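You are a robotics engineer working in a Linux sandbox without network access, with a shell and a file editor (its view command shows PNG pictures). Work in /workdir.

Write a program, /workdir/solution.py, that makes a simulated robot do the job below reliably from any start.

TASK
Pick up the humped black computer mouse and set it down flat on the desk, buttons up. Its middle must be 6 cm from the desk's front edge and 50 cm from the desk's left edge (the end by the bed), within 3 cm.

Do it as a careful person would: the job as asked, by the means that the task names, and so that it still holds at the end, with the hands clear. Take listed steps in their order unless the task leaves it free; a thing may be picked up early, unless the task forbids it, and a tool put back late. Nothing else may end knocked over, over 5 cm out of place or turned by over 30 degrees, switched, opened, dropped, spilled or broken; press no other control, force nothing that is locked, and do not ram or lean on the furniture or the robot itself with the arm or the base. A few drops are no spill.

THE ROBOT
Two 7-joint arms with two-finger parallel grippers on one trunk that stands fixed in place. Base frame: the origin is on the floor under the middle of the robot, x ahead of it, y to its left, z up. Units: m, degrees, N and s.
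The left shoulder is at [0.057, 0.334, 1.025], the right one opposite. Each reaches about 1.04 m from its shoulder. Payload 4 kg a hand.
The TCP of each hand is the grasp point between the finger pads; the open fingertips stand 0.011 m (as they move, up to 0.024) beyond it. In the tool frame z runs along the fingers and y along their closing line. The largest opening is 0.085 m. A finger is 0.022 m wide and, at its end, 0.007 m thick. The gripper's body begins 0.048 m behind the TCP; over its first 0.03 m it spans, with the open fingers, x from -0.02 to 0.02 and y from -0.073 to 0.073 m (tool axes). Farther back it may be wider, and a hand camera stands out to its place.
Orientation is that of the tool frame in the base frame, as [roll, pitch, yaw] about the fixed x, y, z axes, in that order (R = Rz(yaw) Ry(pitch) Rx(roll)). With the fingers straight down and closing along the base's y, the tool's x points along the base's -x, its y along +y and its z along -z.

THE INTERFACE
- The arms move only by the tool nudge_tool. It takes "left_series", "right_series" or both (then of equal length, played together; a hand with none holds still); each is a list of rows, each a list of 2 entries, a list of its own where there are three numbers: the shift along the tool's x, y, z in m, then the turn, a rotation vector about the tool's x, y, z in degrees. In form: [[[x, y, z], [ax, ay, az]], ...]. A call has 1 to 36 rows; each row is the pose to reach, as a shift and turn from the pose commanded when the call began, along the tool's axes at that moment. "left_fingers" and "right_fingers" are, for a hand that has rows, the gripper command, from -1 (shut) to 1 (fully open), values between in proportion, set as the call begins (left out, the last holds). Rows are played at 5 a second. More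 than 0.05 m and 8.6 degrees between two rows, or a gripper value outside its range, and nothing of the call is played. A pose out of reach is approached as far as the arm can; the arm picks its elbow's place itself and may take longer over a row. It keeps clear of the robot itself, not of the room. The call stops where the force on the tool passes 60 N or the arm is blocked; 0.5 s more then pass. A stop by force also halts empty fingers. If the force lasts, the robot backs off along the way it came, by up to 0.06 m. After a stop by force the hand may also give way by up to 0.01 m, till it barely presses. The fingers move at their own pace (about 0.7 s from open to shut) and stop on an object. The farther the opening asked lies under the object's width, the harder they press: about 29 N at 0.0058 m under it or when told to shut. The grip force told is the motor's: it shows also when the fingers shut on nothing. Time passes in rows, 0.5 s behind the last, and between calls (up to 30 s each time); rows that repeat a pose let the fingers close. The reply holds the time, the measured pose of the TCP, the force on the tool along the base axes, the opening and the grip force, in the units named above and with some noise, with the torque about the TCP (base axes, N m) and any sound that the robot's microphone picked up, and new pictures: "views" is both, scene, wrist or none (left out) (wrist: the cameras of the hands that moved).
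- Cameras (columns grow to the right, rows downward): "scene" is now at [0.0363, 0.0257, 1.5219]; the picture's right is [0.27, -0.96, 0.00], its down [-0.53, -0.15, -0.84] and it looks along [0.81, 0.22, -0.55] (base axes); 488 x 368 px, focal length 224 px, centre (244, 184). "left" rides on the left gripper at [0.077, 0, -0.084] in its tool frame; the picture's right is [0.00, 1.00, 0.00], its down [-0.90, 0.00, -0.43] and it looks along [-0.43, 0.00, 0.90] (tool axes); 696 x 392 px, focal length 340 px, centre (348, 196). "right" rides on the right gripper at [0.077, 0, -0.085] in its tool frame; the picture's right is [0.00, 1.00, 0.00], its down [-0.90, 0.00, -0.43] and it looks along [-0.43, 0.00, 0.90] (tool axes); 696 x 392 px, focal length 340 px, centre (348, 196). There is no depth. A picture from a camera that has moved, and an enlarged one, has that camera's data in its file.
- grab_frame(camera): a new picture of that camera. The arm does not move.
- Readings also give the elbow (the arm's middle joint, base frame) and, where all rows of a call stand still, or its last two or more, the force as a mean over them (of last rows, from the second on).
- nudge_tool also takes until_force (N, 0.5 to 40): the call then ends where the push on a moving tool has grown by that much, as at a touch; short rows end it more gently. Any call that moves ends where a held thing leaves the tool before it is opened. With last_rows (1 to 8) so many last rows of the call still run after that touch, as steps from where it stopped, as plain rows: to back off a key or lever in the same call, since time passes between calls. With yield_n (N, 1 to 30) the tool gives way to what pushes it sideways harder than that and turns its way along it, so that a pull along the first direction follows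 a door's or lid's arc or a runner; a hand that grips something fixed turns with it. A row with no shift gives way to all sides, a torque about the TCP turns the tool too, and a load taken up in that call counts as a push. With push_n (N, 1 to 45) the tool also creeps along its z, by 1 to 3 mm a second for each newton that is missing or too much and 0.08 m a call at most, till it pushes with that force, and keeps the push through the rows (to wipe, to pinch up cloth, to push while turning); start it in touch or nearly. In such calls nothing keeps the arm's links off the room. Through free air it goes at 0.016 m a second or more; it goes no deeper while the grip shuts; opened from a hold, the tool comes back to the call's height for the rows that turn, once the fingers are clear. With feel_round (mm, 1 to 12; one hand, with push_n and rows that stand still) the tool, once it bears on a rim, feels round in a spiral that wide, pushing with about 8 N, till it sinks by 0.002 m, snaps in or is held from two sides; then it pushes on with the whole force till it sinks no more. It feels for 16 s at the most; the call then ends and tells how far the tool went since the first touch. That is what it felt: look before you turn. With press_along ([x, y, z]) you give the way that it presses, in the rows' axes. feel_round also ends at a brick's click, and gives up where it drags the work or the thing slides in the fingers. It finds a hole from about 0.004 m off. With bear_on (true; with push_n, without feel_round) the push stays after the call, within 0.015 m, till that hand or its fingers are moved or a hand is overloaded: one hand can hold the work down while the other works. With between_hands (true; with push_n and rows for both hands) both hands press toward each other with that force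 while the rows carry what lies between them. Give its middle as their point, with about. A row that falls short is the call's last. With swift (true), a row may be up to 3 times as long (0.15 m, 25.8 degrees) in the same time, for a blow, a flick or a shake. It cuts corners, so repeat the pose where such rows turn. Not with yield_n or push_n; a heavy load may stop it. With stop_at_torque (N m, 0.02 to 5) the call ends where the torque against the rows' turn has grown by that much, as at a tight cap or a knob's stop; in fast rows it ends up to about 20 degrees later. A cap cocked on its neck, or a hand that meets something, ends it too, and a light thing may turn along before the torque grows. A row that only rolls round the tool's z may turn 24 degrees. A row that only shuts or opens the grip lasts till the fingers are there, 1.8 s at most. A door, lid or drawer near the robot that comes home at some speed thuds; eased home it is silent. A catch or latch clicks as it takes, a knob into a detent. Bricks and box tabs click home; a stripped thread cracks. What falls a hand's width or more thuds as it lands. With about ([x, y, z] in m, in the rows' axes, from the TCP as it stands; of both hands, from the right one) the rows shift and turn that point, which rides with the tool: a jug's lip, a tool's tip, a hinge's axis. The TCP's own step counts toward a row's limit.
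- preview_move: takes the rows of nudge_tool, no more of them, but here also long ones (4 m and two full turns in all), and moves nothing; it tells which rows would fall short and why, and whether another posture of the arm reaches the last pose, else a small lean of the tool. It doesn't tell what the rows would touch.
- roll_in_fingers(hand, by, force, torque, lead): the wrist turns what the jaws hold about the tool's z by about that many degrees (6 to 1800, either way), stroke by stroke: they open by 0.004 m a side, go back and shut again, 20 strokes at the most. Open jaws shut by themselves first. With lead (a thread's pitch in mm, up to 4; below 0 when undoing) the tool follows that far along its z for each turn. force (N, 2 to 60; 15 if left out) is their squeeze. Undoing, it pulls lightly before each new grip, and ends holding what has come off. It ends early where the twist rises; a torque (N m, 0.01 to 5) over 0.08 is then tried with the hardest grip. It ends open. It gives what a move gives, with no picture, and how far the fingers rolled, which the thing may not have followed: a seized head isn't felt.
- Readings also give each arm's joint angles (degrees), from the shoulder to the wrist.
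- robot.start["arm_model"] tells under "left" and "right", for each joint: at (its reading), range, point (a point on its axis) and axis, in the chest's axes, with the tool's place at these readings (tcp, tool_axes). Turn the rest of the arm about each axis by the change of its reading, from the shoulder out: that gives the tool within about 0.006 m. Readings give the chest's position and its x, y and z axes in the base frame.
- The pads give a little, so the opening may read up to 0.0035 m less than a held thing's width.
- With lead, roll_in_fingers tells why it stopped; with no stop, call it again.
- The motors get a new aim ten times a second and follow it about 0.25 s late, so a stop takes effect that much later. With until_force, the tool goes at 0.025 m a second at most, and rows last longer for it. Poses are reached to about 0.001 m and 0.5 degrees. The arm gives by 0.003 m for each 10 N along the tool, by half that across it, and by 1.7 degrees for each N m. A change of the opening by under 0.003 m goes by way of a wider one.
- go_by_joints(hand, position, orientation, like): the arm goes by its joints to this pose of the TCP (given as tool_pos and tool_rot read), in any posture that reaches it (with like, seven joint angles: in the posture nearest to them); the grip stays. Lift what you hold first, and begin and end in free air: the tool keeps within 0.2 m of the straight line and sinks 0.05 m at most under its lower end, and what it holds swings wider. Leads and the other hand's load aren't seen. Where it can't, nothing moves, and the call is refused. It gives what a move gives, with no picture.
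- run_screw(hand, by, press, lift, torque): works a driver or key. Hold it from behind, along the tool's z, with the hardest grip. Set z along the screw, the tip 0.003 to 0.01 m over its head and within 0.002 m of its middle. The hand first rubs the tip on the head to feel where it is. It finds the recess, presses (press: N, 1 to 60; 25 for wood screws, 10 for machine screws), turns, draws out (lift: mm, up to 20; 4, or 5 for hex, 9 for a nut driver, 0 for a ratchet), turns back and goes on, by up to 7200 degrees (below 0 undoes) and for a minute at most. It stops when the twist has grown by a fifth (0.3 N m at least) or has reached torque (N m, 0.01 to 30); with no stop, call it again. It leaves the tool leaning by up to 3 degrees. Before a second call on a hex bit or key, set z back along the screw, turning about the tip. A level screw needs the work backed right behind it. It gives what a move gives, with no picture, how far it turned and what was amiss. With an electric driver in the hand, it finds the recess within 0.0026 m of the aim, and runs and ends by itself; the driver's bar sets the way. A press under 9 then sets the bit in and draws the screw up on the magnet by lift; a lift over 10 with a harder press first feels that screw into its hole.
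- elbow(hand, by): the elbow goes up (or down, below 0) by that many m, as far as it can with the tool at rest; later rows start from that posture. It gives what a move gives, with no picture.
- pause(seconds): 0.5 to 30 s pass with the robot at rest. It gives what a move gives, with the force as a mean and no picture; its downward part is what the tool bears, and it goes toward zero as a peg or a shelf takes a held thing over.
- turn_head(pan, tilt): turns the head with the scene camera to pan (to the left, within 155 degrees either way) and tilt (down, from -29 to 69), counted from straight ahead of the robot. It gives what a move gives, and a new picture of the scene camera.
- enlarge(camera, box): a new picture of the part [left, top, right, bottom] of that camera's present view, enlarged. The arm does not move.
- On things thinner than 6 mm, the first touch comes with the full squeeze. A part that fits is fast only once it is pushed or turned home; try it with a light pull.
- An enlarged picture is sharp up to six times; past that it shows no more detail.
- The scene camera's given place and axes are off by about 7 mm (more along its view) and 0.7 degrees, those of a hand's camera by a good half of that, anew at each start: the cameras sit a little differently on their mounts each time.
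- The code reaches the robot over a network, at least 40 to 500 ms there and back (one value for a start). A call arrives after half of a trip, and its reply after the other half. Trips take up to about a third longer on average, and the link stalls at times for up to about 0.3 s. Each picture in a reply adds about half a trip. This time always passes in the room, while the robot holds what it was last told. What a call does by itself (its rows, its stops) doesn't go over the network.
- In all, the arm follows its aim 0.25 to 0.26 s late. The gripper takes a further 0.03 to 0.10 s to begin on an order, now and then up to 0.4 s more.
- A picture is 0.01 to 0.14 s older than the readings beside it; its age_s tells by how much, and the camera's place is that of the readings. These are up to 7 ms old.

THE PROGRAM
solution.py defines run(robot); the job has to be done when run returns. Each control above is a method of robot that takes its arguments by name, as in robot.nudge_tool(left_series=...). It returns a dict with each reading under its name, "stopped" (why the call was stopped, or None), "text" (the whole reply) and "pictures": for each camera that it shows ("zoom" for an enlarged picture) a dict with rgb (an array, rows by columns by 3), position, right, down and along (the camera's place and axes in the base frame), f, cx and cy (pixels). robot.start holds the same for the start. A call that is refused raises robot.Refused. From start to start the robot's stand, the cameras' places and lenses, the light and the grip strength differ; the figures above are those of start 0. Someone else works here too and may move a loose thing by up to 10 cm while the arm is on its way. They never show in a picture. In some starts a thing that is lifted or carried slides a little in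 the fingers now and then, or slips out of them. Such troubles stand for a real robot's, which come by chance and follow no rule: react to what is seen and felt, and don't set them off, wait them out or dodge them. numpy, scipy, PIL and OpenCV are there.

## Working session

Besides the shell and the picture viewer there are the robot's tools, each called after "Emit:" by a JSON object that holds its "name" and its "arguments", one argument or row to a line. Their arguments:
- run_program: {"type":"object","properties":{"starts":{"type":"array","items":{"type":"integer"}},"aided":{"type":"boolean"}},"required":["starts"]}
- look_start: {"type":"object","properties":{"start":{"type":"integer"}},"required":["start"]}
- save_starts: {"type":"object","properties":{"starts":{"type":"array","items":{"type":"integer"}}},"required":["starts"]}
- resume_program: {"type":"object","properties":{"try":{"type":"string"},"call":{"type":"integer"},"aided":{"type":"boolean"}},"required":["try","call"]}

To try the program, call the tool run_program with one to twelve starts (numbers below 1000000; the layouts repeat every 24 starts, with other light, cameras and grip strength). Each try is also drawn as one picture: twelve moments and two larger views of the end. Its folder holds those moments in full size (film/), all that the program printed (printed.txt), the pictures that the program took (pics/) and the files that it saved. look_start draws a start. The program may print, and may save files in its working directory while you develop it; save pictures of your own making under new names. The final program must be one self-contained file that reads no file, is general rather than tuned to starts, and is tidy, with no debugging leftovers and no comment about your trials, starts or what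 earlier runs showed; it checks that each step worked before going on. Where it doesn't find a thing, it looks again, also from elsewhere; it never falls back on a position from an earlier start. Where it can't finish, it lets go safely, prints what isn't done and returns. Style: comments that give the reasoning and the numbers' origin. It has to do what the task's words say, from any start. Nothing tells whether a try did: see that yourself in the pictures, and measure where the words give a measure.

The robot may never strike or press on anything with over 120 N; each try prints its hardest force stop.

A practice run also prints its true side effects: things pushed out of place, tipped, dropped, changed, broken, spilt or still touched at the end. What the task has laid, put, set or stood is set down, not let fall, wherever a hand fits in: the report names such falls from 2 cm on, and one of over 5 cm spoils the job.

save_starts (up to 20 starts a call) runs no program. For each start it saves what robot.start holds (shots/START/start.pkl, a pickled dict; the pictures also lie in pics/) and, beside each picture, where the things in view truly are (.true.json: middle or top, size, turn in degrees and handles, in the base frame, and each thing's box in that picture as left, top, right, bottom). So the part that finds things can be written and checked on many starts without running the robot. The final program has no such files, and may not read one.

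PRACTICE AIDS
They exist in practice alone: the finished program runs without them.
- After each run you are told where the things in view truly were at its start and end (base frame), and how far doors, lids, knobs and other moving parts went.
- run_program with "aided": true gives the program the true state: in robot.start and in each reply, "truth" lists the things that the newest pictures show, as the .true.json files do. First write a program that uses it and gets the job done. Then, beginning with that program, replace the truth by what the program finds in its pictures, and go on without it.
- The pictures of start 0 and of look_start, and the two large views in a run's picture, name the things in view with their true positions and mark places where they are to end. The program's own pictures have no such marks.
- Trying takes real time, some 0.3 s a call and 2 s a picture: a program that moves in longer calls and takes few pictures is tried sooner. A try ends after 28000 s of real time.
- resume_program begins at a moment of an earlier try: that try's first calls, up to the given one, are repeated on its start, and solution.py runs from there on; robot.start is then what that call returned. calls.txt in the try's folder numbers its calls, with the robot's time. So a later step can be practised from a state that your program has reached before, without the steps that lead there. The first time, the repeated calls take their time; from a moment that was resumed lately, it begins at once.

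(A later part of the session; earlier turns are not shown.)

Emit:
{"name": "run_program", "arguments": {
  "starts": [100,101,102,103,104,105,106,107,108,109,110,111]
}}

```text
start 100: the program ran to its end; ended at 38 s after 21 calls; force stops 0; side effects: none; picture: runs/016_start100/film.png
truly, at the start (base frame, m): mouse middle [0.775, 0.08, 0.778], turned -90.0 degrees; desk top [0.85, -0.2, 0.76], turned -90.0 degrees; mouse button middle [0.749, 0.068, 0.79], slid to -0.0 (shut 0.0, open 0.002); connector pin middle [0.803, -0.217, 0.763], turned 10.0 degrees; 27 mm gear middle [0.8, -0.279, 0.764], turned 132.0 degrees; connector pin middle [0.793, -0.314, 0.763], turned 10.0 degrees; connector pin middle [0.812, -0.322, 0.763], turned 10.0 degrees; model truck front left wheel middle [0.859, -0.184, 0.81], turned to -0.0 degrees (shut 0.0, open 360.0); connector pin middle [0.833, -0.239, 0.763], turned 107.0 degrees; 22 mm gear middle [0.826, -0.302, 0.764], turned 123.0 degrees; 30 mm holed beam middle [0.822, -0.347, 0.764], turned -69.0 degrees; 40 mm holed beam middle [0.81, -0.373, 0.764], turned 153.0 degrees; 17 mm gear middle [0.852, -0.333, 0.764], turned 10.0 degrees; 20 mm holed beam middle [0.866, -0.304, 0.764], turned 164.0 degrees; 32 mm gear middle [0.873, -0.271, 0.764], turned 121.0 degrees; 32 mm gear middle [0.832, -0.41, 0.764], turned -68.0 degrees
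truly, at the end (base frame, m): mouse middle [0.791, -0.1, 0.778], turned -90.0 degrees; desk top [0.85, -0.2, 0.76], turned -90.0 degrees; mouse button middle [0.765, -0.112, 0.79], slid to -0.0 (shut 0.0, open 0.002); model truck front left wheel middle [0.859, -0.184, 0.81], turned to -0.0 degrees (shut 0.0, open 360.0); connector pin middle [0.803, -0.217, 0.763], turned 10.0 degrees; memory stick middle [0.85, 0.023, 0.765], turned -12.0 degrees; connector pin middle [0.833, -0.239, 0.763], turned 107.0 degrees; 27 mm gear middle [0.8, -0.279, 0.764], turned 132.0 degrees; connector pin middle [0.926, -0.146, 0.763], turned 125.0 degrees; connector pin middle [0.793, -0.314, 0.763], turned 10.0 degrees; 22 mm gear middle [0.826, -0.302, 0.764], turned 123.0 degrees; 32 mm gear middle [0.873, -0.271, 0.764], turned 121.0 degrees; connector pin middle [0.812, -0.322, 0.763], turned 10.0 degrees; 20 mm holed beam middle [0.866, -0.304, 0.764], turned 164.0 degrees; 30 mm holed beam middle [0.822, -0.347, 0.764], turned -69.0 degrees; model truck front right wheel middle [0.997, -0.127, 0.81], turned to -0.0 degrees (shut 0.0, open 360.0)
truly, parts that move: mouse button slides from 0 (shut) to 2 (open) mm: -0 at the start, -0 to -0 on the way, -0 at the end; model truck front left wheel turns from 0 (shut) to 360 (open) degrees: -0 at the start, -0 to -0 on the way, -0 at the end; model truck front right wheel turns from 0 (shut) to 360 (open) degrees: -0 at the start, -0 to -0 on the way, -0 at the end; computer power button slides from 0 (shut) to 3 (open) mm: -0 at the start, -0 to -0 on the way, -0 at the end
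Done: the mouse lies flat, 6.0 cm from the front edge and 50.0 cm from the left edge.

start 101: the program ran to its end; ended at 38 s after 21 calls; force stops 0; side effects: none; picture: runs/016_start101/film.png
truly, at the start (base frame, m): mouse middle [0.825, 0.08, 0.778], turned -90.0 degrees; desk top [0.9, -0.2, 0.76], turned -90.0 degrees; mouse button middle [0.799, 0.068, 0.79], slid to -0.0 (shut 0.0, open 0.002)
truly, at the end (base frame, m): mouse middle [0.839, -0.102, 0.778], turned -92.0 degrees; desk top [0.9, -0.2, 0.76], turned -90.0 degrees; mouse button middle [0.813, -0.113, 0.79], slid to -0.0 (shut 0.0, open 0.002); model truck front left wheel middle [0.909, -0.184, 0.81], turned to -0.0 degrees (shut 0.0, open 360.0); connector pin middle [0.853, -0.217, 0.763], turned 10.0 degrees; connector pin middle [0.883, -0.239, 0.763], turned 107.0 degrees; memory stick middle [0.9, 0.023, 0.765], turned -12.0 degrees; 27 mm gear middle [0.85, -0.279, 0.764], turned 132.0 degrees; connector pin middle [0.976, -0.146, 0.763], turned 125.0 degrees; connector pin middle [0.843, -0.314, 0.763], turned 10.0 degrees; 22 mm gear middle [0.876, -0.302, 0.764], turned 123.0 degrees; 32 mm gear middle [0.923, -0.271, 0.764], turned 121.0 degrees; connector pin middle [0.862, -0.322, 0.763], turned 10.0 degrees; 20 mm holed beam middle [0.916, -0.304, 0.764], turned 164.0 degrees; 30 mm holed beam middle [0.872, -0.347, 0.764], turned -69.0 degrees; 17 mm gear middle [0.902, -0.333, 0.764], turned 10.0 degrees
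truly, parts that move: mouse button slides from 0 (shut) to 2 (open) mm: -0 at the start, -0 to -0 on the way, -0 at the end; model truck front left wheel turns from 0 (shut) to 360 (open) degrees: -0 at the start, -0 to -0 on the way, -0 at the end; model truck front right wheel turns from 0 (shut) to 360 (open) degrees: -0 at the start, -0 to -0 on the way, -0 at the end; computer power button slides from 0 (shut) to 3 (open) mm: -0 at the start, -0 to -0 on the way, -0 at the end
Done: the mouse lies flat, 5.9 cm from the front edge and 50.2 cm from the left edge.

start 102: the program ran to its end; ended at 35 s after 21 calls; force stops 0; side effects: none; picture: runs/016_start102/film.png
truly, at the start (base frame, m): mouse middle [0.825, 0.13, 0.778], turned -90.0 degrees; desk top [0.9, -0.15, 0.76], turned -90.0 degrees; mouse button middle [0.799, 0.118, 0.79], slid to -0.0 (shut 0.0, open 0.002); connector pin middle [0.843, -0.264, 0.763], turned 10.0 degrees; 27 mm gear middle [0.85, -0.229, 0.764], turned 132.0 degrees; connector pin middle [0.853, -0.167, 0.763], turned 10.0 degrees; connector pin middle [0.862, -0.272, 0.763], turned 10.0 degrees; 40 mm holed beam middle [0.86, -0.323, 0.764], turned 153.0 degrees
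truly, at the end (base frame, m): mouse middle [0.84, -0.049, 0.778], turned -91.0 degrees; desk top [0.9, -0.15, 0.76], turned -90.0 degrees; mouse button middle [0.814, -0.061, 0.79], slid to -0.0 (shut 0.0, open 0.002); model truck front left wheel middle [0.909, -0.134, 0.81], turned to -0.0 degrees (shut 0.0, open 360.0); connector pin middle [0.853, -0.167, 0.763], turned 10.0 degrees; memory stick middle [0.9, 0.073, 0.765], turned -12.0 degrees; connector pin middle [0.883, -0.189, 0.763], turned 107.0 degrees; 27 mm gear middle [0.85, -0.229, 0.764], turned 132.0 degrees; connector pin middle [0.976, -0.096, 0.763], turned 125.0 degrees; connector pin middle [0.843, -0.264, 0.763], turned 10.0 degrees; 22 mm gear middle [0.876, -0.252, 0.764], turned 123.0 degrees; 32 mm gear middle [0.923, -0.221, 0.764], turned 121.0 degrees; connector pin middle [0.862, -0.272, 0.763], turned 10.0 degrees; 20 mm holed beam middle [0.916, -0.254, 0.764], turned 164.0 degrees; 30 mm holed beam middle [0.872, -0.297, 0.764], turned -69.0 degrees; model truck front right wheel middle [1.048, -0.077, 0.81], turned to -0.0 degrees (shut 0.0, open 360.0)
truly, parts that move: mouse button slides from 0 (shut) to 2 (open) mm: -0 at the start, -0 to -0 on the way, -0 at the end; model truck front left wheel turns from 0 (shut) to 360 (open) degrees: -0 at the start, -0 to -0 on the way, -0 at the end; model truck front right wheel turns from 0 (shut) to 360 (open) degrees: -0 at the start, -0 to -0 on the way, -0 at the end; computer power button slides from 0 (shut) to 3 (open) mm: -0 at the start, -0 to -0 on the way, -0 at the end
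Done: the mouse lies flat, 5.9 cm from the front edge and 50.0 cm from the left edge.

start 103: the program ran to its end; ended at 42 s after 21 calls; force stops 0; side effects: none; picture: runs/016_start103/film.png
truly, at the start (base frame, m): mouse middle [0.775, 0.08, 0.778], turned -90.0 degrees; desk top [0.85, -0.2, 0.76], turned -90.0 degrees; connector pin middle [0.803, -0.217, 0.763], turned 10.0 degrees; mouse button middle [0.749, 0.068, 0.79], slid to -0.0 (shut 0.0, open 0.002); 27 mm gear middle [0.8, -0.279, 0.764], turned 132.0 degrees; connector pin middle [0.793, -0.314, 0.763], turned 10.0 degrees; connector pin middle [0.812, -0.322, 0.763], turned 10.0 degrees; model truck front left wheel middle [0.859, -0.184, 0.81], turned to -0.0 degrees (shut 0.0, open 360.0); connector pin middle [0.833, -0.239, 0.763], turned 107.0 degrees; 22 mm gear middle [0.826, -0.302, 0.764], turned 123.0 degrees; 40 mm holed beam middle [0.81, -0.373, 0.764], turned 153.0 degrees; 30 mm holed beam middle [0.822, -0.347, 0.764], turned -69.0 degrees
truly, at the end (base frame, m): mouse middle [0.79, -0.098, 0.778], turned -90.0 degrees; desk top [0.85, -0.2, 0.76], turned -90.0 degrees; mouse button middle [0.764, -0.11, 0.79], slid to -0.0 (shut 0.0, open 0.002); model truck front left wheel middle [0.859, -0.184, 0.81], turned to -0.0 degrees (shut 0.0, open 360.0); connector pin middle [0.803, -0.217, 0.763], turned 10.0 degrees; memory stick middle [0.85, 0.023, 0.765], turned -12.0 degrees; connector pin middle [0.833, -0.239, 0.763], turned 107.0 degrees; 27 mm gear middle [0.8, -0.279, 0.764], turned 132.0 degrees; connector pin middle [0.926, -0.146, 0.763], turned 125.0 degrees; connector pin middle [0.793, -0.314, 0.763], turned 10.0 degrees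; 22 mm gear middle [0.826, -0.302, 0.764], turned 123.0 degrees; 32 mm gear middle [0.873, -0.271, 0.764], turned 121.0 degrees; connector pin middle [0.812, -0.322, 0.763], turned 10.0 degrees; 20 mm holed beam middle [0.866, -0.304, 0.764], turned 164.0 degrees; 30 mm holed beam middle [0.822, -0.347, 0.764], turned -69.0 degrees; 17 mm gear middle [0.852, -0.333, 0.764], turned 10.0 degrees
truly, parts that move: mouse button slides from 0 (shut) to 2 (open) mm: -0 at the start, -0 to -0 on the way, -0 at the end; model truck front left wheel turns from 0 (shut) to 360 (open) degrees: -0 at the start, -0 to -0 on the way, -0 at the end; model truck front right wheel turns from 0 (shut) to 360 (open) degrees: -0 at the start, -0 to -0 on the way, -0 at the end; computer power button slides from 0 (shut) to 3 (open) mm: -0 at the start, -0 to -0 on the way, -0 at the end
Done: the mouse lies flat, 5.9 cm from the front edge and 49.8 cm from the left edge.

start 104: the program ran to its end; ended at 83 s after 46 calls; force stops 0; side effects: none; picture: runs/016_start104/film.png
truly, at the start (base frame, m): mouse middle [0.825, 0.08, 0.778], turned -90.0 degrees; desk top [0.9, -0.2, 0.76], turned -90.0 degrees
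truly, at the end (base frame, m): mouse middle [0.841, -0.1, 0.778], turned -90.0 degrees; desk top [0.9, -0.2, 0.76], turned -90.0 degrees; mouse button middle [0.815, -0.112, 0.79], slid to -0.0 (shut 0.0, open 0.002); model truck front left wheel middle [0.909, -0.184, 0.81], turned to -0.0 degrees (shut 0.0, open 360.0); connector pin middle [0.853, -0.217, 0.763], turned 10.0 degrees; memory stick middle [0.9, 0.023, 0.765], turned -12.0 degrees; connector pin middle [0.883, -0.239, 0.763], turned 107.0 degrees; 27 mm gear middle [0.85, -0.279, 0.764], turned 132.0 degrees; connector pin middle [0.976, -0.146, 0.763], turned 125.0 degrees; connector pin middle [0.843, -0.314, 0.763], turned 10.0 degrees; 22 mm gear middle [0.876, -0.302, 0.764], turned 123.0 degrees; 32 mm gear middle [0.923, -0.271, 0.764], turned 121.0 degrees; connector pin middle [0.862, -0.322, 0.763], turned 10.0 degrees; 20 mm holed beam middle [0.916, -0.304, 0.764], turned 164.0 degrees; 30 mm holed beam middle [0.872, -0.347, 0.764], turned -69.0 degrees; model truck front right wheel middle [1.048, -0.127, 0.81], turned to -0.0 degrees (shut 0.0, open 360.0)
truly, parts that move: mouse button slides from 0 (shut) to 2 (open) mm: -0 at the start, -0 to -0 on the way, -0 at the end; model truck front left wheel turns from 0 (shut) to 360 (open) degrees: -0 at the start, -0 to -0 on the way, -0 at the end; model truck front right wheel turns from 0 (shut) to 360 (open) degrees: -0 at the start, -0 to -0 on the way, -0 at the end; computer power button slides from 0 (shut) to 3 (open) mm: -0 at the start, -0 to -0 on the way, -0 at the end
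The mouse is not in the fingers; picking it up again.
The mouse is not in the fingers; picking it up again.
Done: the mouse lies flat, 5.8 cm from the front edge and 50.0 cm from the left edge.

start 105: the program ran to its end; ended at 40 s after 21 calls; force stops 0; side effects: none; picture: runs/016_start105/film.png
truly, at the start (base frame, m): mouse middle [0.825, 0.13, 0.778], turned -90.0 degrees; desk top [0.9, -0.15, 0.76], turned -90.0 degrees; connector pin middle [0.853, -0.167, 0.763], turned 10.0 degrees; 27 mm gear middle [0.85, -0.229, 0.764], turned 132.0 degrees; connector pin middle [0.843, -0.264, 0.763], turned 10.0 degrees; connector pin middle [0.862, -0.272, 0.763], turned 10.0 degrees; connector pin middle [0.883, -0.189, 0.763], turned 107.0 degrees; model truck front left wheel middle [0.909, -0.134, 0.81], turned to -0.0 degrees (shut 0.0, open 360.0); 22 mm gear middle [0.876, -0.252, 0.764], turned 123.0 degrees; mouse button middle [0.799, 0.118, 0.79], slid to -0.0 (shut 0.0, open 0.002); 40 mm holed beam middle [0.86, -0.323, 0.764], turned 153.0 degrees; 30 mm holed beam middle [0.872, -0.297, 0.764], turned -69.0 degrees
truly, at the end (base frame, m): mouse middle [0.843, -0.049, 0.778], turned -91.0 degrees; desk top [0.9, -0.15, 0.76], turned -90.0 degrees; mouse button middle [0.817, -0.061, 0.79], slid to -0.0 (shut 0.0, open 0.002); model truck front left wheel middle [0.909, -0.134, 0.81], turned to -0.0 degrees (shut 0.0, open 360.0); connector pin middle [0.853, -0.167, 0.763], turned 10.0 degrees; memory stick middle [0.9, 0.073, 0.765], turned -12.0 degrees; connector pin middle [0.883, -0.189, 0.763], turned 107.0 degrees; 27 mm gear middle [0.85, -0.229, 0.764], turned 132.0 degrees; connector pin middle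 [0.976, -0.096, 0.763], turned 125.0 degrees; connector pin middle [0.843, -0.264, 0.763], turned 10.0 degrees; 22 mm gear middle [0.876, -0.252, 0.764], turned 123.0 degrees; 32 mm gear middle [0.923, -0.221, 0.764], turned 121.0 degrees; connector pin middle [0.862, -0.272, 0.763], turned 10.0 degrees; 20 mm holed beam middle [0.916, -0.254, 0.764], turned 164.0 degrees; 30 mm holed beam middle [0.872, -0.297, 0.764], turned -69.0 degrees; model truck front right wheel middle [1.048, -0.077, 0.81], turned to -0.0 degrees (shut 0.0, open 360.0)
truly, parts that move: model truck front left wheel turns from 0 (shut) to 360 (open) degrees: -0 at the start, -0 to -0 on the way, -0 at the end; mouse button slides from 0 (shut) to 2 (open) mm: -0 at the start, -0 to -0 on the way, -0 at the end; model truck front right wheel turns from 0 (shut) to 360 (open) degrees: -0 at the start, -0 to -0 on the way, -0 at the end; computer power button slides from 0 (shut) to 3 (open) mm: -0 at the start, -0 to -0 on the way, -0 at the end
Done: the mouse lies flat, 5.9 cm from the front edge and 50.0 cm from the left edge.

start 106: the program ran to its end; ended at 40 s after 21 calls; force stops 0; side effects: none; picture: runs/016_start106/film.png
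truly, at the start (base frame, m): mouse middle [0.775, 0.08, 0.778], turned -90.0 degrees; desk top [0.85, -0.2, 0.76], turned -90.0 degrees; mouse button middle [0.749, 0.068, 0.79], slid to -0.0 (shut 0.0, open 0.002); 104 mm model tyre middle [0.895, 0.305, 0.785], turned -80.0 degrees; monitor middle [0.949, 0.104, 0.979], turned -47.0 degrees; 27 mm gear middle [0.8, -0.279, 0.764], turned 132.0 degrees; connector pin middle [0.803, -0.217, 0.763], turned 10.0 degrees; connector pin middle [0.793, -0.314, 0.763], turned 10.0 degrees; memory stick middle [0.85, 0.023, 0.765], turned -12.0 degrees
truly, at the end (base frame, m): mouse middle [0.791, -0.097, 0.778], turned -90.0 degrees; desk top [0.85, -0.2, 0.76], turned -90.0 degrees; mouse button middle [0.765, -0.109, 0.79], slid to -0.0 (shut 0.0, open 0.002); model truck front left wheel middle [0.859, -0.184, 0.81], turned to -0.0 degrees (shut 0.0, open 360.0); connector pin middle [0.803, -0.217, 0.763], turned 10.0 degrees; memory stick middle [0.85, 0.023, 0.765], turned -12.0 degrees; connector pin middle [0.833, -0.239, 0.763], turned 107.0 degrees; 27 mm gear middle [0.8, -0.279, 0.764], turned 132.0 degrees; connector pin middle [0.926, -0.146, 0.763], turned 125.0 degrees; connector pin middle [0.793, -0.314, 0.763], turned 10.0 degrees; 22 mm gear middle [0.826, -0.302, 0.764], turned 123.0 degrees; 32 mm gear middle [0.873, -0.271, 0.764], turned 121.0 degrees; connector pin middle [0.812, -0.322, 0.763], turned 10.0 degrees; 20 mm holed beam middle [0.866, -0.304, 0.764], turned 164.0 degrees; model truck front right wheel middle [0.997, -0.127, 0.81], turned to -0.0 degrees (shut 0.0, open 360.0); 30 mm holed beam middle [0.822, -0.347, 0.764], turned -69.0 degrees
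truly, parts that move: mouse button slides from 0 (shut) to 2 (open) mm: -0 at the start, -0 to -0 on the way, -0 at the end; model truck front left wheel turns from 0 (shut) to 360 (open) degrees: -0 at the start, -0 to -0 on the way, -0 at the end; model truck front right wheel turns from 0 (shut) to 360 (open) degrees: -0 at the start, -0 to -0 on the way, -0 at the end
Done: the mouse lies flat, 5.8 cm from the front edge and 49.8 cm from the left edge.

start 107: the program ran to its end; ended at 38 s after 21 calls; force stops 0; side effects: none; picture: runs/016_start107/film.png
truly, at the start (base frame, m): mouse middle [0.825, 0.08, 0.778], turned -90.0 degrees; desk top [0.9, -0.2, 0.76], turned -90.0 degrees; mouse button middle [0.799, 0.068, 0.79], slid to -0.0 (shut 0.0, open 0.002); connector pin middle [0.843, -0.314, 0.763], turned 10.0 degrees; 27 mm gear middle [0.85, -0.279, 0.764], turned 132.0 degrees; connector pin middle [0.853, -0.217, 0.763], turned 10.0 degrees
truly, at the end (base frame, m): mouse middle [0.842, -0.1, 0.778], turned -90.0 degrees; desk top [0.9, -0.2, 0.76], turned -90.0 degrees; mouse button middle [0.816, -0.112, 0.79], slid to -0.0 (shut 0.0, open 0.002); model truck front left wheel middle [0.909, -0.184, 0.81], turned to -0.0 degrees (shut 0.0, open 360.0); connector pin middle [0.853, -0.217, 0.763], turned 10.0 degrees; memory stick middle [0.9, 0.023, 0.765], turned -12.0 degrees; connector pin middle [0.883, -0.239, 0.763], turned 107.0 degrees; 27 mm gear middle [0.85, -0.279, 0.764], turned 132.0 degrees; connector pin middle [0.976, -0.146, 0.763], turned 125.0 degrees; connector pin middle [0.843, -0.314, 0.763], turned 10.0 degrees; 22 mm gear middle [0.876, -0.302, 0.764], turned 123.0 degrees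; 32 mm gear middle [0.923, -0.271, 0.764], turned 121.0 degrees; connector pin middle [0.862, -0.322, 0.763], turned 10.0 degrees; 20 mm holed beam middle [0.916, -0.304, 0.764], turned 164.0 degrees; 30 mm holed beam middle [0.872, -0.347, 0.764], turned -69.0 degrees; model truck front right wheel middle [1.047, -0.127, 0.81], turned to -0.0 degrees (shut 0.0, open 360.0)
truly, parts that move: mouse button slides from 0 (shut) to 2 (open) mm: -0 at the start, -0 to -0 on the way, -0 at the end; model truck front left wheel turns from 0 (shut) to 360 (open) degrees: -0 at the start, -0 to -0 on the way, -0 at the end; model truck front right wheel turns from 0 (shut) to 360 (open) degrees: -0 at the start, -0 to -0 on the way, -0 at the end; computer power button slides from 0 (shut) to 3 (open) mm: -0 at the start, -0 to -0 on the way, -0 at the end
Done: the mouse lies flat, 5.9 cm from the front edge and 50.0 cm from the left edge.

start 108: the program ran to its end; ended at 36 s after 21 calls; force stops 0; side effects: none; picture: runs/016_start108/film.png
truly, at the start (base frame, m): mouse middle [0.825, 0.13, 0.778], turned -90.0 degrees; desk top [0.9, -0.15, 0.76], turned -90.0 degrees; connector pin middle [0.853, -0.167, 0.763], turned 10.0 degrees; 27 mm gear middle [0.85, -0.229, 0.764], turned 132.0 degrees; connector pin middle [0.843, -0.264, 0.763], turned 10.0 degrees; model truck front left wheel middle [0.909, -0.134, 0.81], turned to -0.0 degrees (shut 0.0, open 360.0); connector pin middle [0.862, -0.272, 0.763], turned 10.0 degrees; connector pin middle [0.883, -0.189, 0.763], turned 107.0 degrees; mouse button middle [0.799, 0.118, 0.79], slid to -0.0 (shut 0.0, open 0.002); 22 mm gear middle [0.876, -0.252, 0.764], turned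 123.0 degrees; 30 mm holed beam middle [0.872, -0.297, 0.764], turned -69.0 degrees; 40 mm holed beam middle [0.86, -0.323, 0.764], turned 153.0 degrees
truly, at the end (base frame, m): mouse middle [0.842, -0.052, 0.778], turned -92.0 degrees; desk top [0.9, -0.15, 0.76], turned -90.0 degrees; mouse button middle [0.816, -0.063, 0.79], slid to -0.0 (shut 0.0, open 0.002); model truck front left wheel middle [0.909, -0.134, 0.81], turned to -0.0 degrees (shut 0.0, open 360.0); connector pin middle [0.853, -0.167, 0.763], turned 10.0 degrees; memory stick middle [0.9, 0.073, 0.765], turned -12.0 degrees; connector pin middle [0.883, -0.189, 0.763], turned 107.0 degrees; 27 mm gear middle [0.85, -0.229, 0.764], turned 132.0 degrees; connector pin middle [0.976, -0.096, 0.763], turned 125.0 degrees; connector pin middle [0.843, -0.264, 0.763], turned 10.0 degrees; 22 mm gear middle [0.876, -0.252, 0.764], turned 123.0 degrees; 32 mm gear middle [0.923, -0.221, 0.764], turned 121.0 degrees; connector pin middle [0.862, -0.272, 0.763], turned 10.0 degrees; 20 mm holed beam middle [0.916, -0.254, 0.764], turned 164.0 degrees; 30 mm holed beam middle [0.872, -0.297, 0.764], turned -69.0 degrees; model truck front right wheel middle [1.048, -0.077, 0.81], turned to -0.0 degrees (shut 0.0, open 360.0)
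truly, parts that move: model truck front left wheel turns from 0 (shut) to 360 (open) degrees: -0 at the start, -0 to -0 on the way, -0 at the end; mouse button slides from 0 (shut) to 2 (open) mm: -0 at the start, -0 to -0 on the way, -0 at the end; model truck front right wheel turns from 0 (shut) to 360 (open) degrees: -0 at the start, -0 to -0 on the way, -0 at the end; computer power button slides from 0 (shut) to 3 (open) mm: -0 at the start, -0 to -0 on the way, -0 at the end
Done: the mouse lies flat, 6.0 cm from the front edge and 50.0 cm from the left edge.

start 109: the program ran to its end; ended at 42 s after 21 calls; force stops 0; side effects: none; picture: runs/016_start109/film.png
truly, at the start (base frame, m): mouse middle [0.775, 0.08, 0.778], turned -90.0 degrees; desk top [0.85, -0.2, 0.76], turned -90.0 degrees
truly, at the end (base frame, m): mouse middle [0.787, -0.102, 0.778], turned -92.0 degrees; desk top [0.85, -0.2, 0.76], turned -90.0 degrees; mouse button middle [0.761, -0.113, 0.79], slid to -0.0 (shut 0.0, open 0.002); model truck front left wheel middle [0.859, -0.184, 0.81], turned to -0.0 degrees (shut 0.0, open 360.0); connector pin middle [0.803, -0.217, 0.763], turned 10.0 degrees; connector pin middle [0.833, -0.239, 0.763], turned 107.0 degrees; memory stick middle [0.85, 0.023, 0.765], turned -12.0 degrees; 27 mm gear middle [0.8, -0.279, 0.764], turned 132.0 degrees; connector pin middle [0.926, -0.146, 0.763], turned 125.0 degrees; connector pin middle [0.793, -0.314, 0.763], turned 10.0 degrees; 22 mm gear middle [0.826, -0.302, 0.764], turned 123.0 degrees; 32 mm gear middle [0.873, -0.271, 0.764], turned 121.0 degrees; connector pin middle [0.812, -0.322, 0.763], turned 10.0 degrees; 20 mm holed beam middle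 [0.866, -0.304, 0.764], turned 164.0 degrees; 30 mm holed beam middle [0.822, -0.347, 0.764], turned -69.0 degrees; 17 mm gear middle [0.852, -0.333, 0.764], turned 10.0 degrees
truly, parts that move: mouse button slides from 0 (shut) to 2 (open) mm: -0 at the start, -0 to -0 on the way, -0 at the end; model truck front left wheel turns from 0 (shut) to 360 (open) degrees: -0 at the start, -0 to -0 on the way, -0 at the end; model truck front right wheel turns from 0 (shut) to 360 (open) degrees: -0 at the start, -0 to -0 on the way, -0 at the end; computer power button slides from 0 (shut) to 3 (open) mm: -0 at the start, -0 to -0 on the way, -0 at the end
Done: the mouse lies flat, 5.7 cm from the front edge and 50.1 cm from the left edge.

start 110: the program ran to its end; ended at 41 s after 21 calls; force stops 0; side effects: none; picture: runs/016_start110/film.png
truly, at the start (base frame, m): mouse middle [0.825, 0.08, 0.778], turned -90.0 degrees; desk top [0.9, -0.2, 0.76], turned -90.0 degrees; mouse button middle [0.799, 0.068, 0.79], slid to -0.0 (shut 0.0, open 0.002)
truly, at the end (base frame, m): mouse middle [0.836, -0.103, 0.778], turned -91.0 degrees; desk top [0.9, -0.2, 0.76], turned -90.0 degrees; mouse button middle [0.81, -0.114, 0.79], slid to -0.0 (shut 0.0, open 0.002); model truck front left wheel middle [0.909, -0.184, 0.81], turned to -0.0 degrees (shut 0.0, open 360.0); connector pin middle [0.853, -0.217, 0.763], turned 10.0 degrees; connector pin middle [0.883, -0.239, 0.763], turned 107.0 degrees; memory stick middle [0.9, 0.023, 0.765], turned -12.0 degrees; 27 mm gear middle [0.85, -0.279, 0.764], turned 132.0 degrees; connector pin middle [0.976, -0.146, 0.763], turned 125.0 degrees; connector pin middle [0.843,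 -0.314, 0.763], turned 10.0 degrees; 22 mm gear middle [0.876, -0.302, 0.764], turned 123.0 degrees; 32 mm gear middle [0.923, -0.271, 0.764], turned 121.0 degrees; connector pin middle [0.862, -0.322, 0.763], turned 10.0 degrees; 20 mm holed beam middle [0.916, -0.304, 0.764], turned 164.0 degrees; 30 mm holed beam middle [0.872, -0.347, 0.764], turned -69.0 degrees; 17 mm gear middle [0.902, -0.333, 0.764], turned 10.0 degrees
truly, parts that move: mouse button slides from 0 (shut) to 2 (open) mm: -0 at the start, -0 to -0 on the way, -0 at the end; model truck front left wheel turns from 0 (shut) to 360 (open) degrees: -0 at the start, -0 to -0 on the way, -0 at the end; model truck front right wheel turns from 0 (shut) to 360 (open) degrees: -0 at the start, -0 to -0 on the way, -0 at the end; computer power button slides from 0 (shut) to 3 (open) mm: -0 at the start, -0 to -0 on the way, -0 at the end
Done: the mouse lies flat, 5.9 cm from the front edge and 50.1 cm from the left edge.

start 111: the program ran to its end; ended at 45 s after 21 calls; force stops 0; side effects: none; picture: runs/016_start111/film.png
truly, at the start (base frame, m): mouse middle [0.825, 0.08, 0.778], turned -90.0 degrees; desk top [0.9, -0.2, 0.76], turned -90.0 degrees; connector pin middle [0.843, -0.314, 0.763], turned 10.0 degrees
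truly, at the end (base frame, m): mouse middle [0.839, -0.101, 0.778], turned -90.0 degrees; desk top [0.9, -0.2, 0.76], turned -90.0 degrees; mouse button middle [0.813, -0.112, 0.79], slid to -0.0 (shut 0.0, open 0.002); model truck front left wheel middle [0.909, -0.184, 0.81], turned to -0.0 degrees (shut 0.0, open 360.0); connector pin middle [0.853, -0.217, 0.763], turned 10.0 degrees; memory stick middle [0.9, 0.023, 0.765], turned -12.0 degrees; connector pin middle [0.883, -0.239, 0.763], turned 107.0 degrees; 27 mm gear middle [0.85, -0.279, 0.764], turned 132.0 degrees; connector pin middle [0.976, -0.146, 0.763], turned 125.0 degrees; connector pin middle [0.843, -0.314, 0.763], turned 10.0 degrees; 22 mm gear middle [0.876, -0.302, 0.764], turned 123.0 degrees; 32 mm gear middle [0.923, -0.271, 0.764], turned 121.0 degrees; connector pin middle [0.862, -0.322, 0.763], turned 10.0 degrees; 20 mm holed beam middle [0.916, -0.304, 0.764], turned 164.0 degrees; 30 mm holed beam middle [0.872, -0.347, 0.764], turned -69.0 degrees; 17 mm gear middle [0.902, -0.333, 0.764], turned 10.0 degrees
truly, parts that move: mouse button slides from 0 (shut) to 2 (open) mm: -0 at the start, -0 to -0 on the way, -0 at the end; model truck front left wheel turns from 0 (shut) to 360 (open) degrees: -0 at the start, -0 to -0 on the way, -0 at the end; model truck front right wheel turns from 0 (shut) to 360 (open) degrees: -0 at the start, -0 to -0 on the way, -0 at the end; computer power button slides from 0 (shut) to 3 (open) mm: -0 at the start, -0 to -0 on the way, -0 at the end
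Done: the mouse lies flat, 5.9 cm from the front edge and 50.0 cm from the left edge.
```

```bash
cd /workdir && cmp final.py solution.py && echo same && wc -l solution.py && ls runs | tail -15 && ls runs/016_start104 && cat runs/016_start104/printed.txt
```

```text
same
654 solution.py
015_start0
015_start1
015_start2
016_start100
016_start101
016_start102
016_start103
016_start104
016_start105
016_start106
016_start107
016_start108
016_start109
016_start110
016_start111
calls.txt
film
film.png
pics
printed.txt
solution.py
The mouse is not in the fingers; picking it up again.
The mouse is not in the fingers; picking it up again.
Done: the mouse lies flat, 5.8 cm from the front edge and 50.0 cm from the left edge.
```

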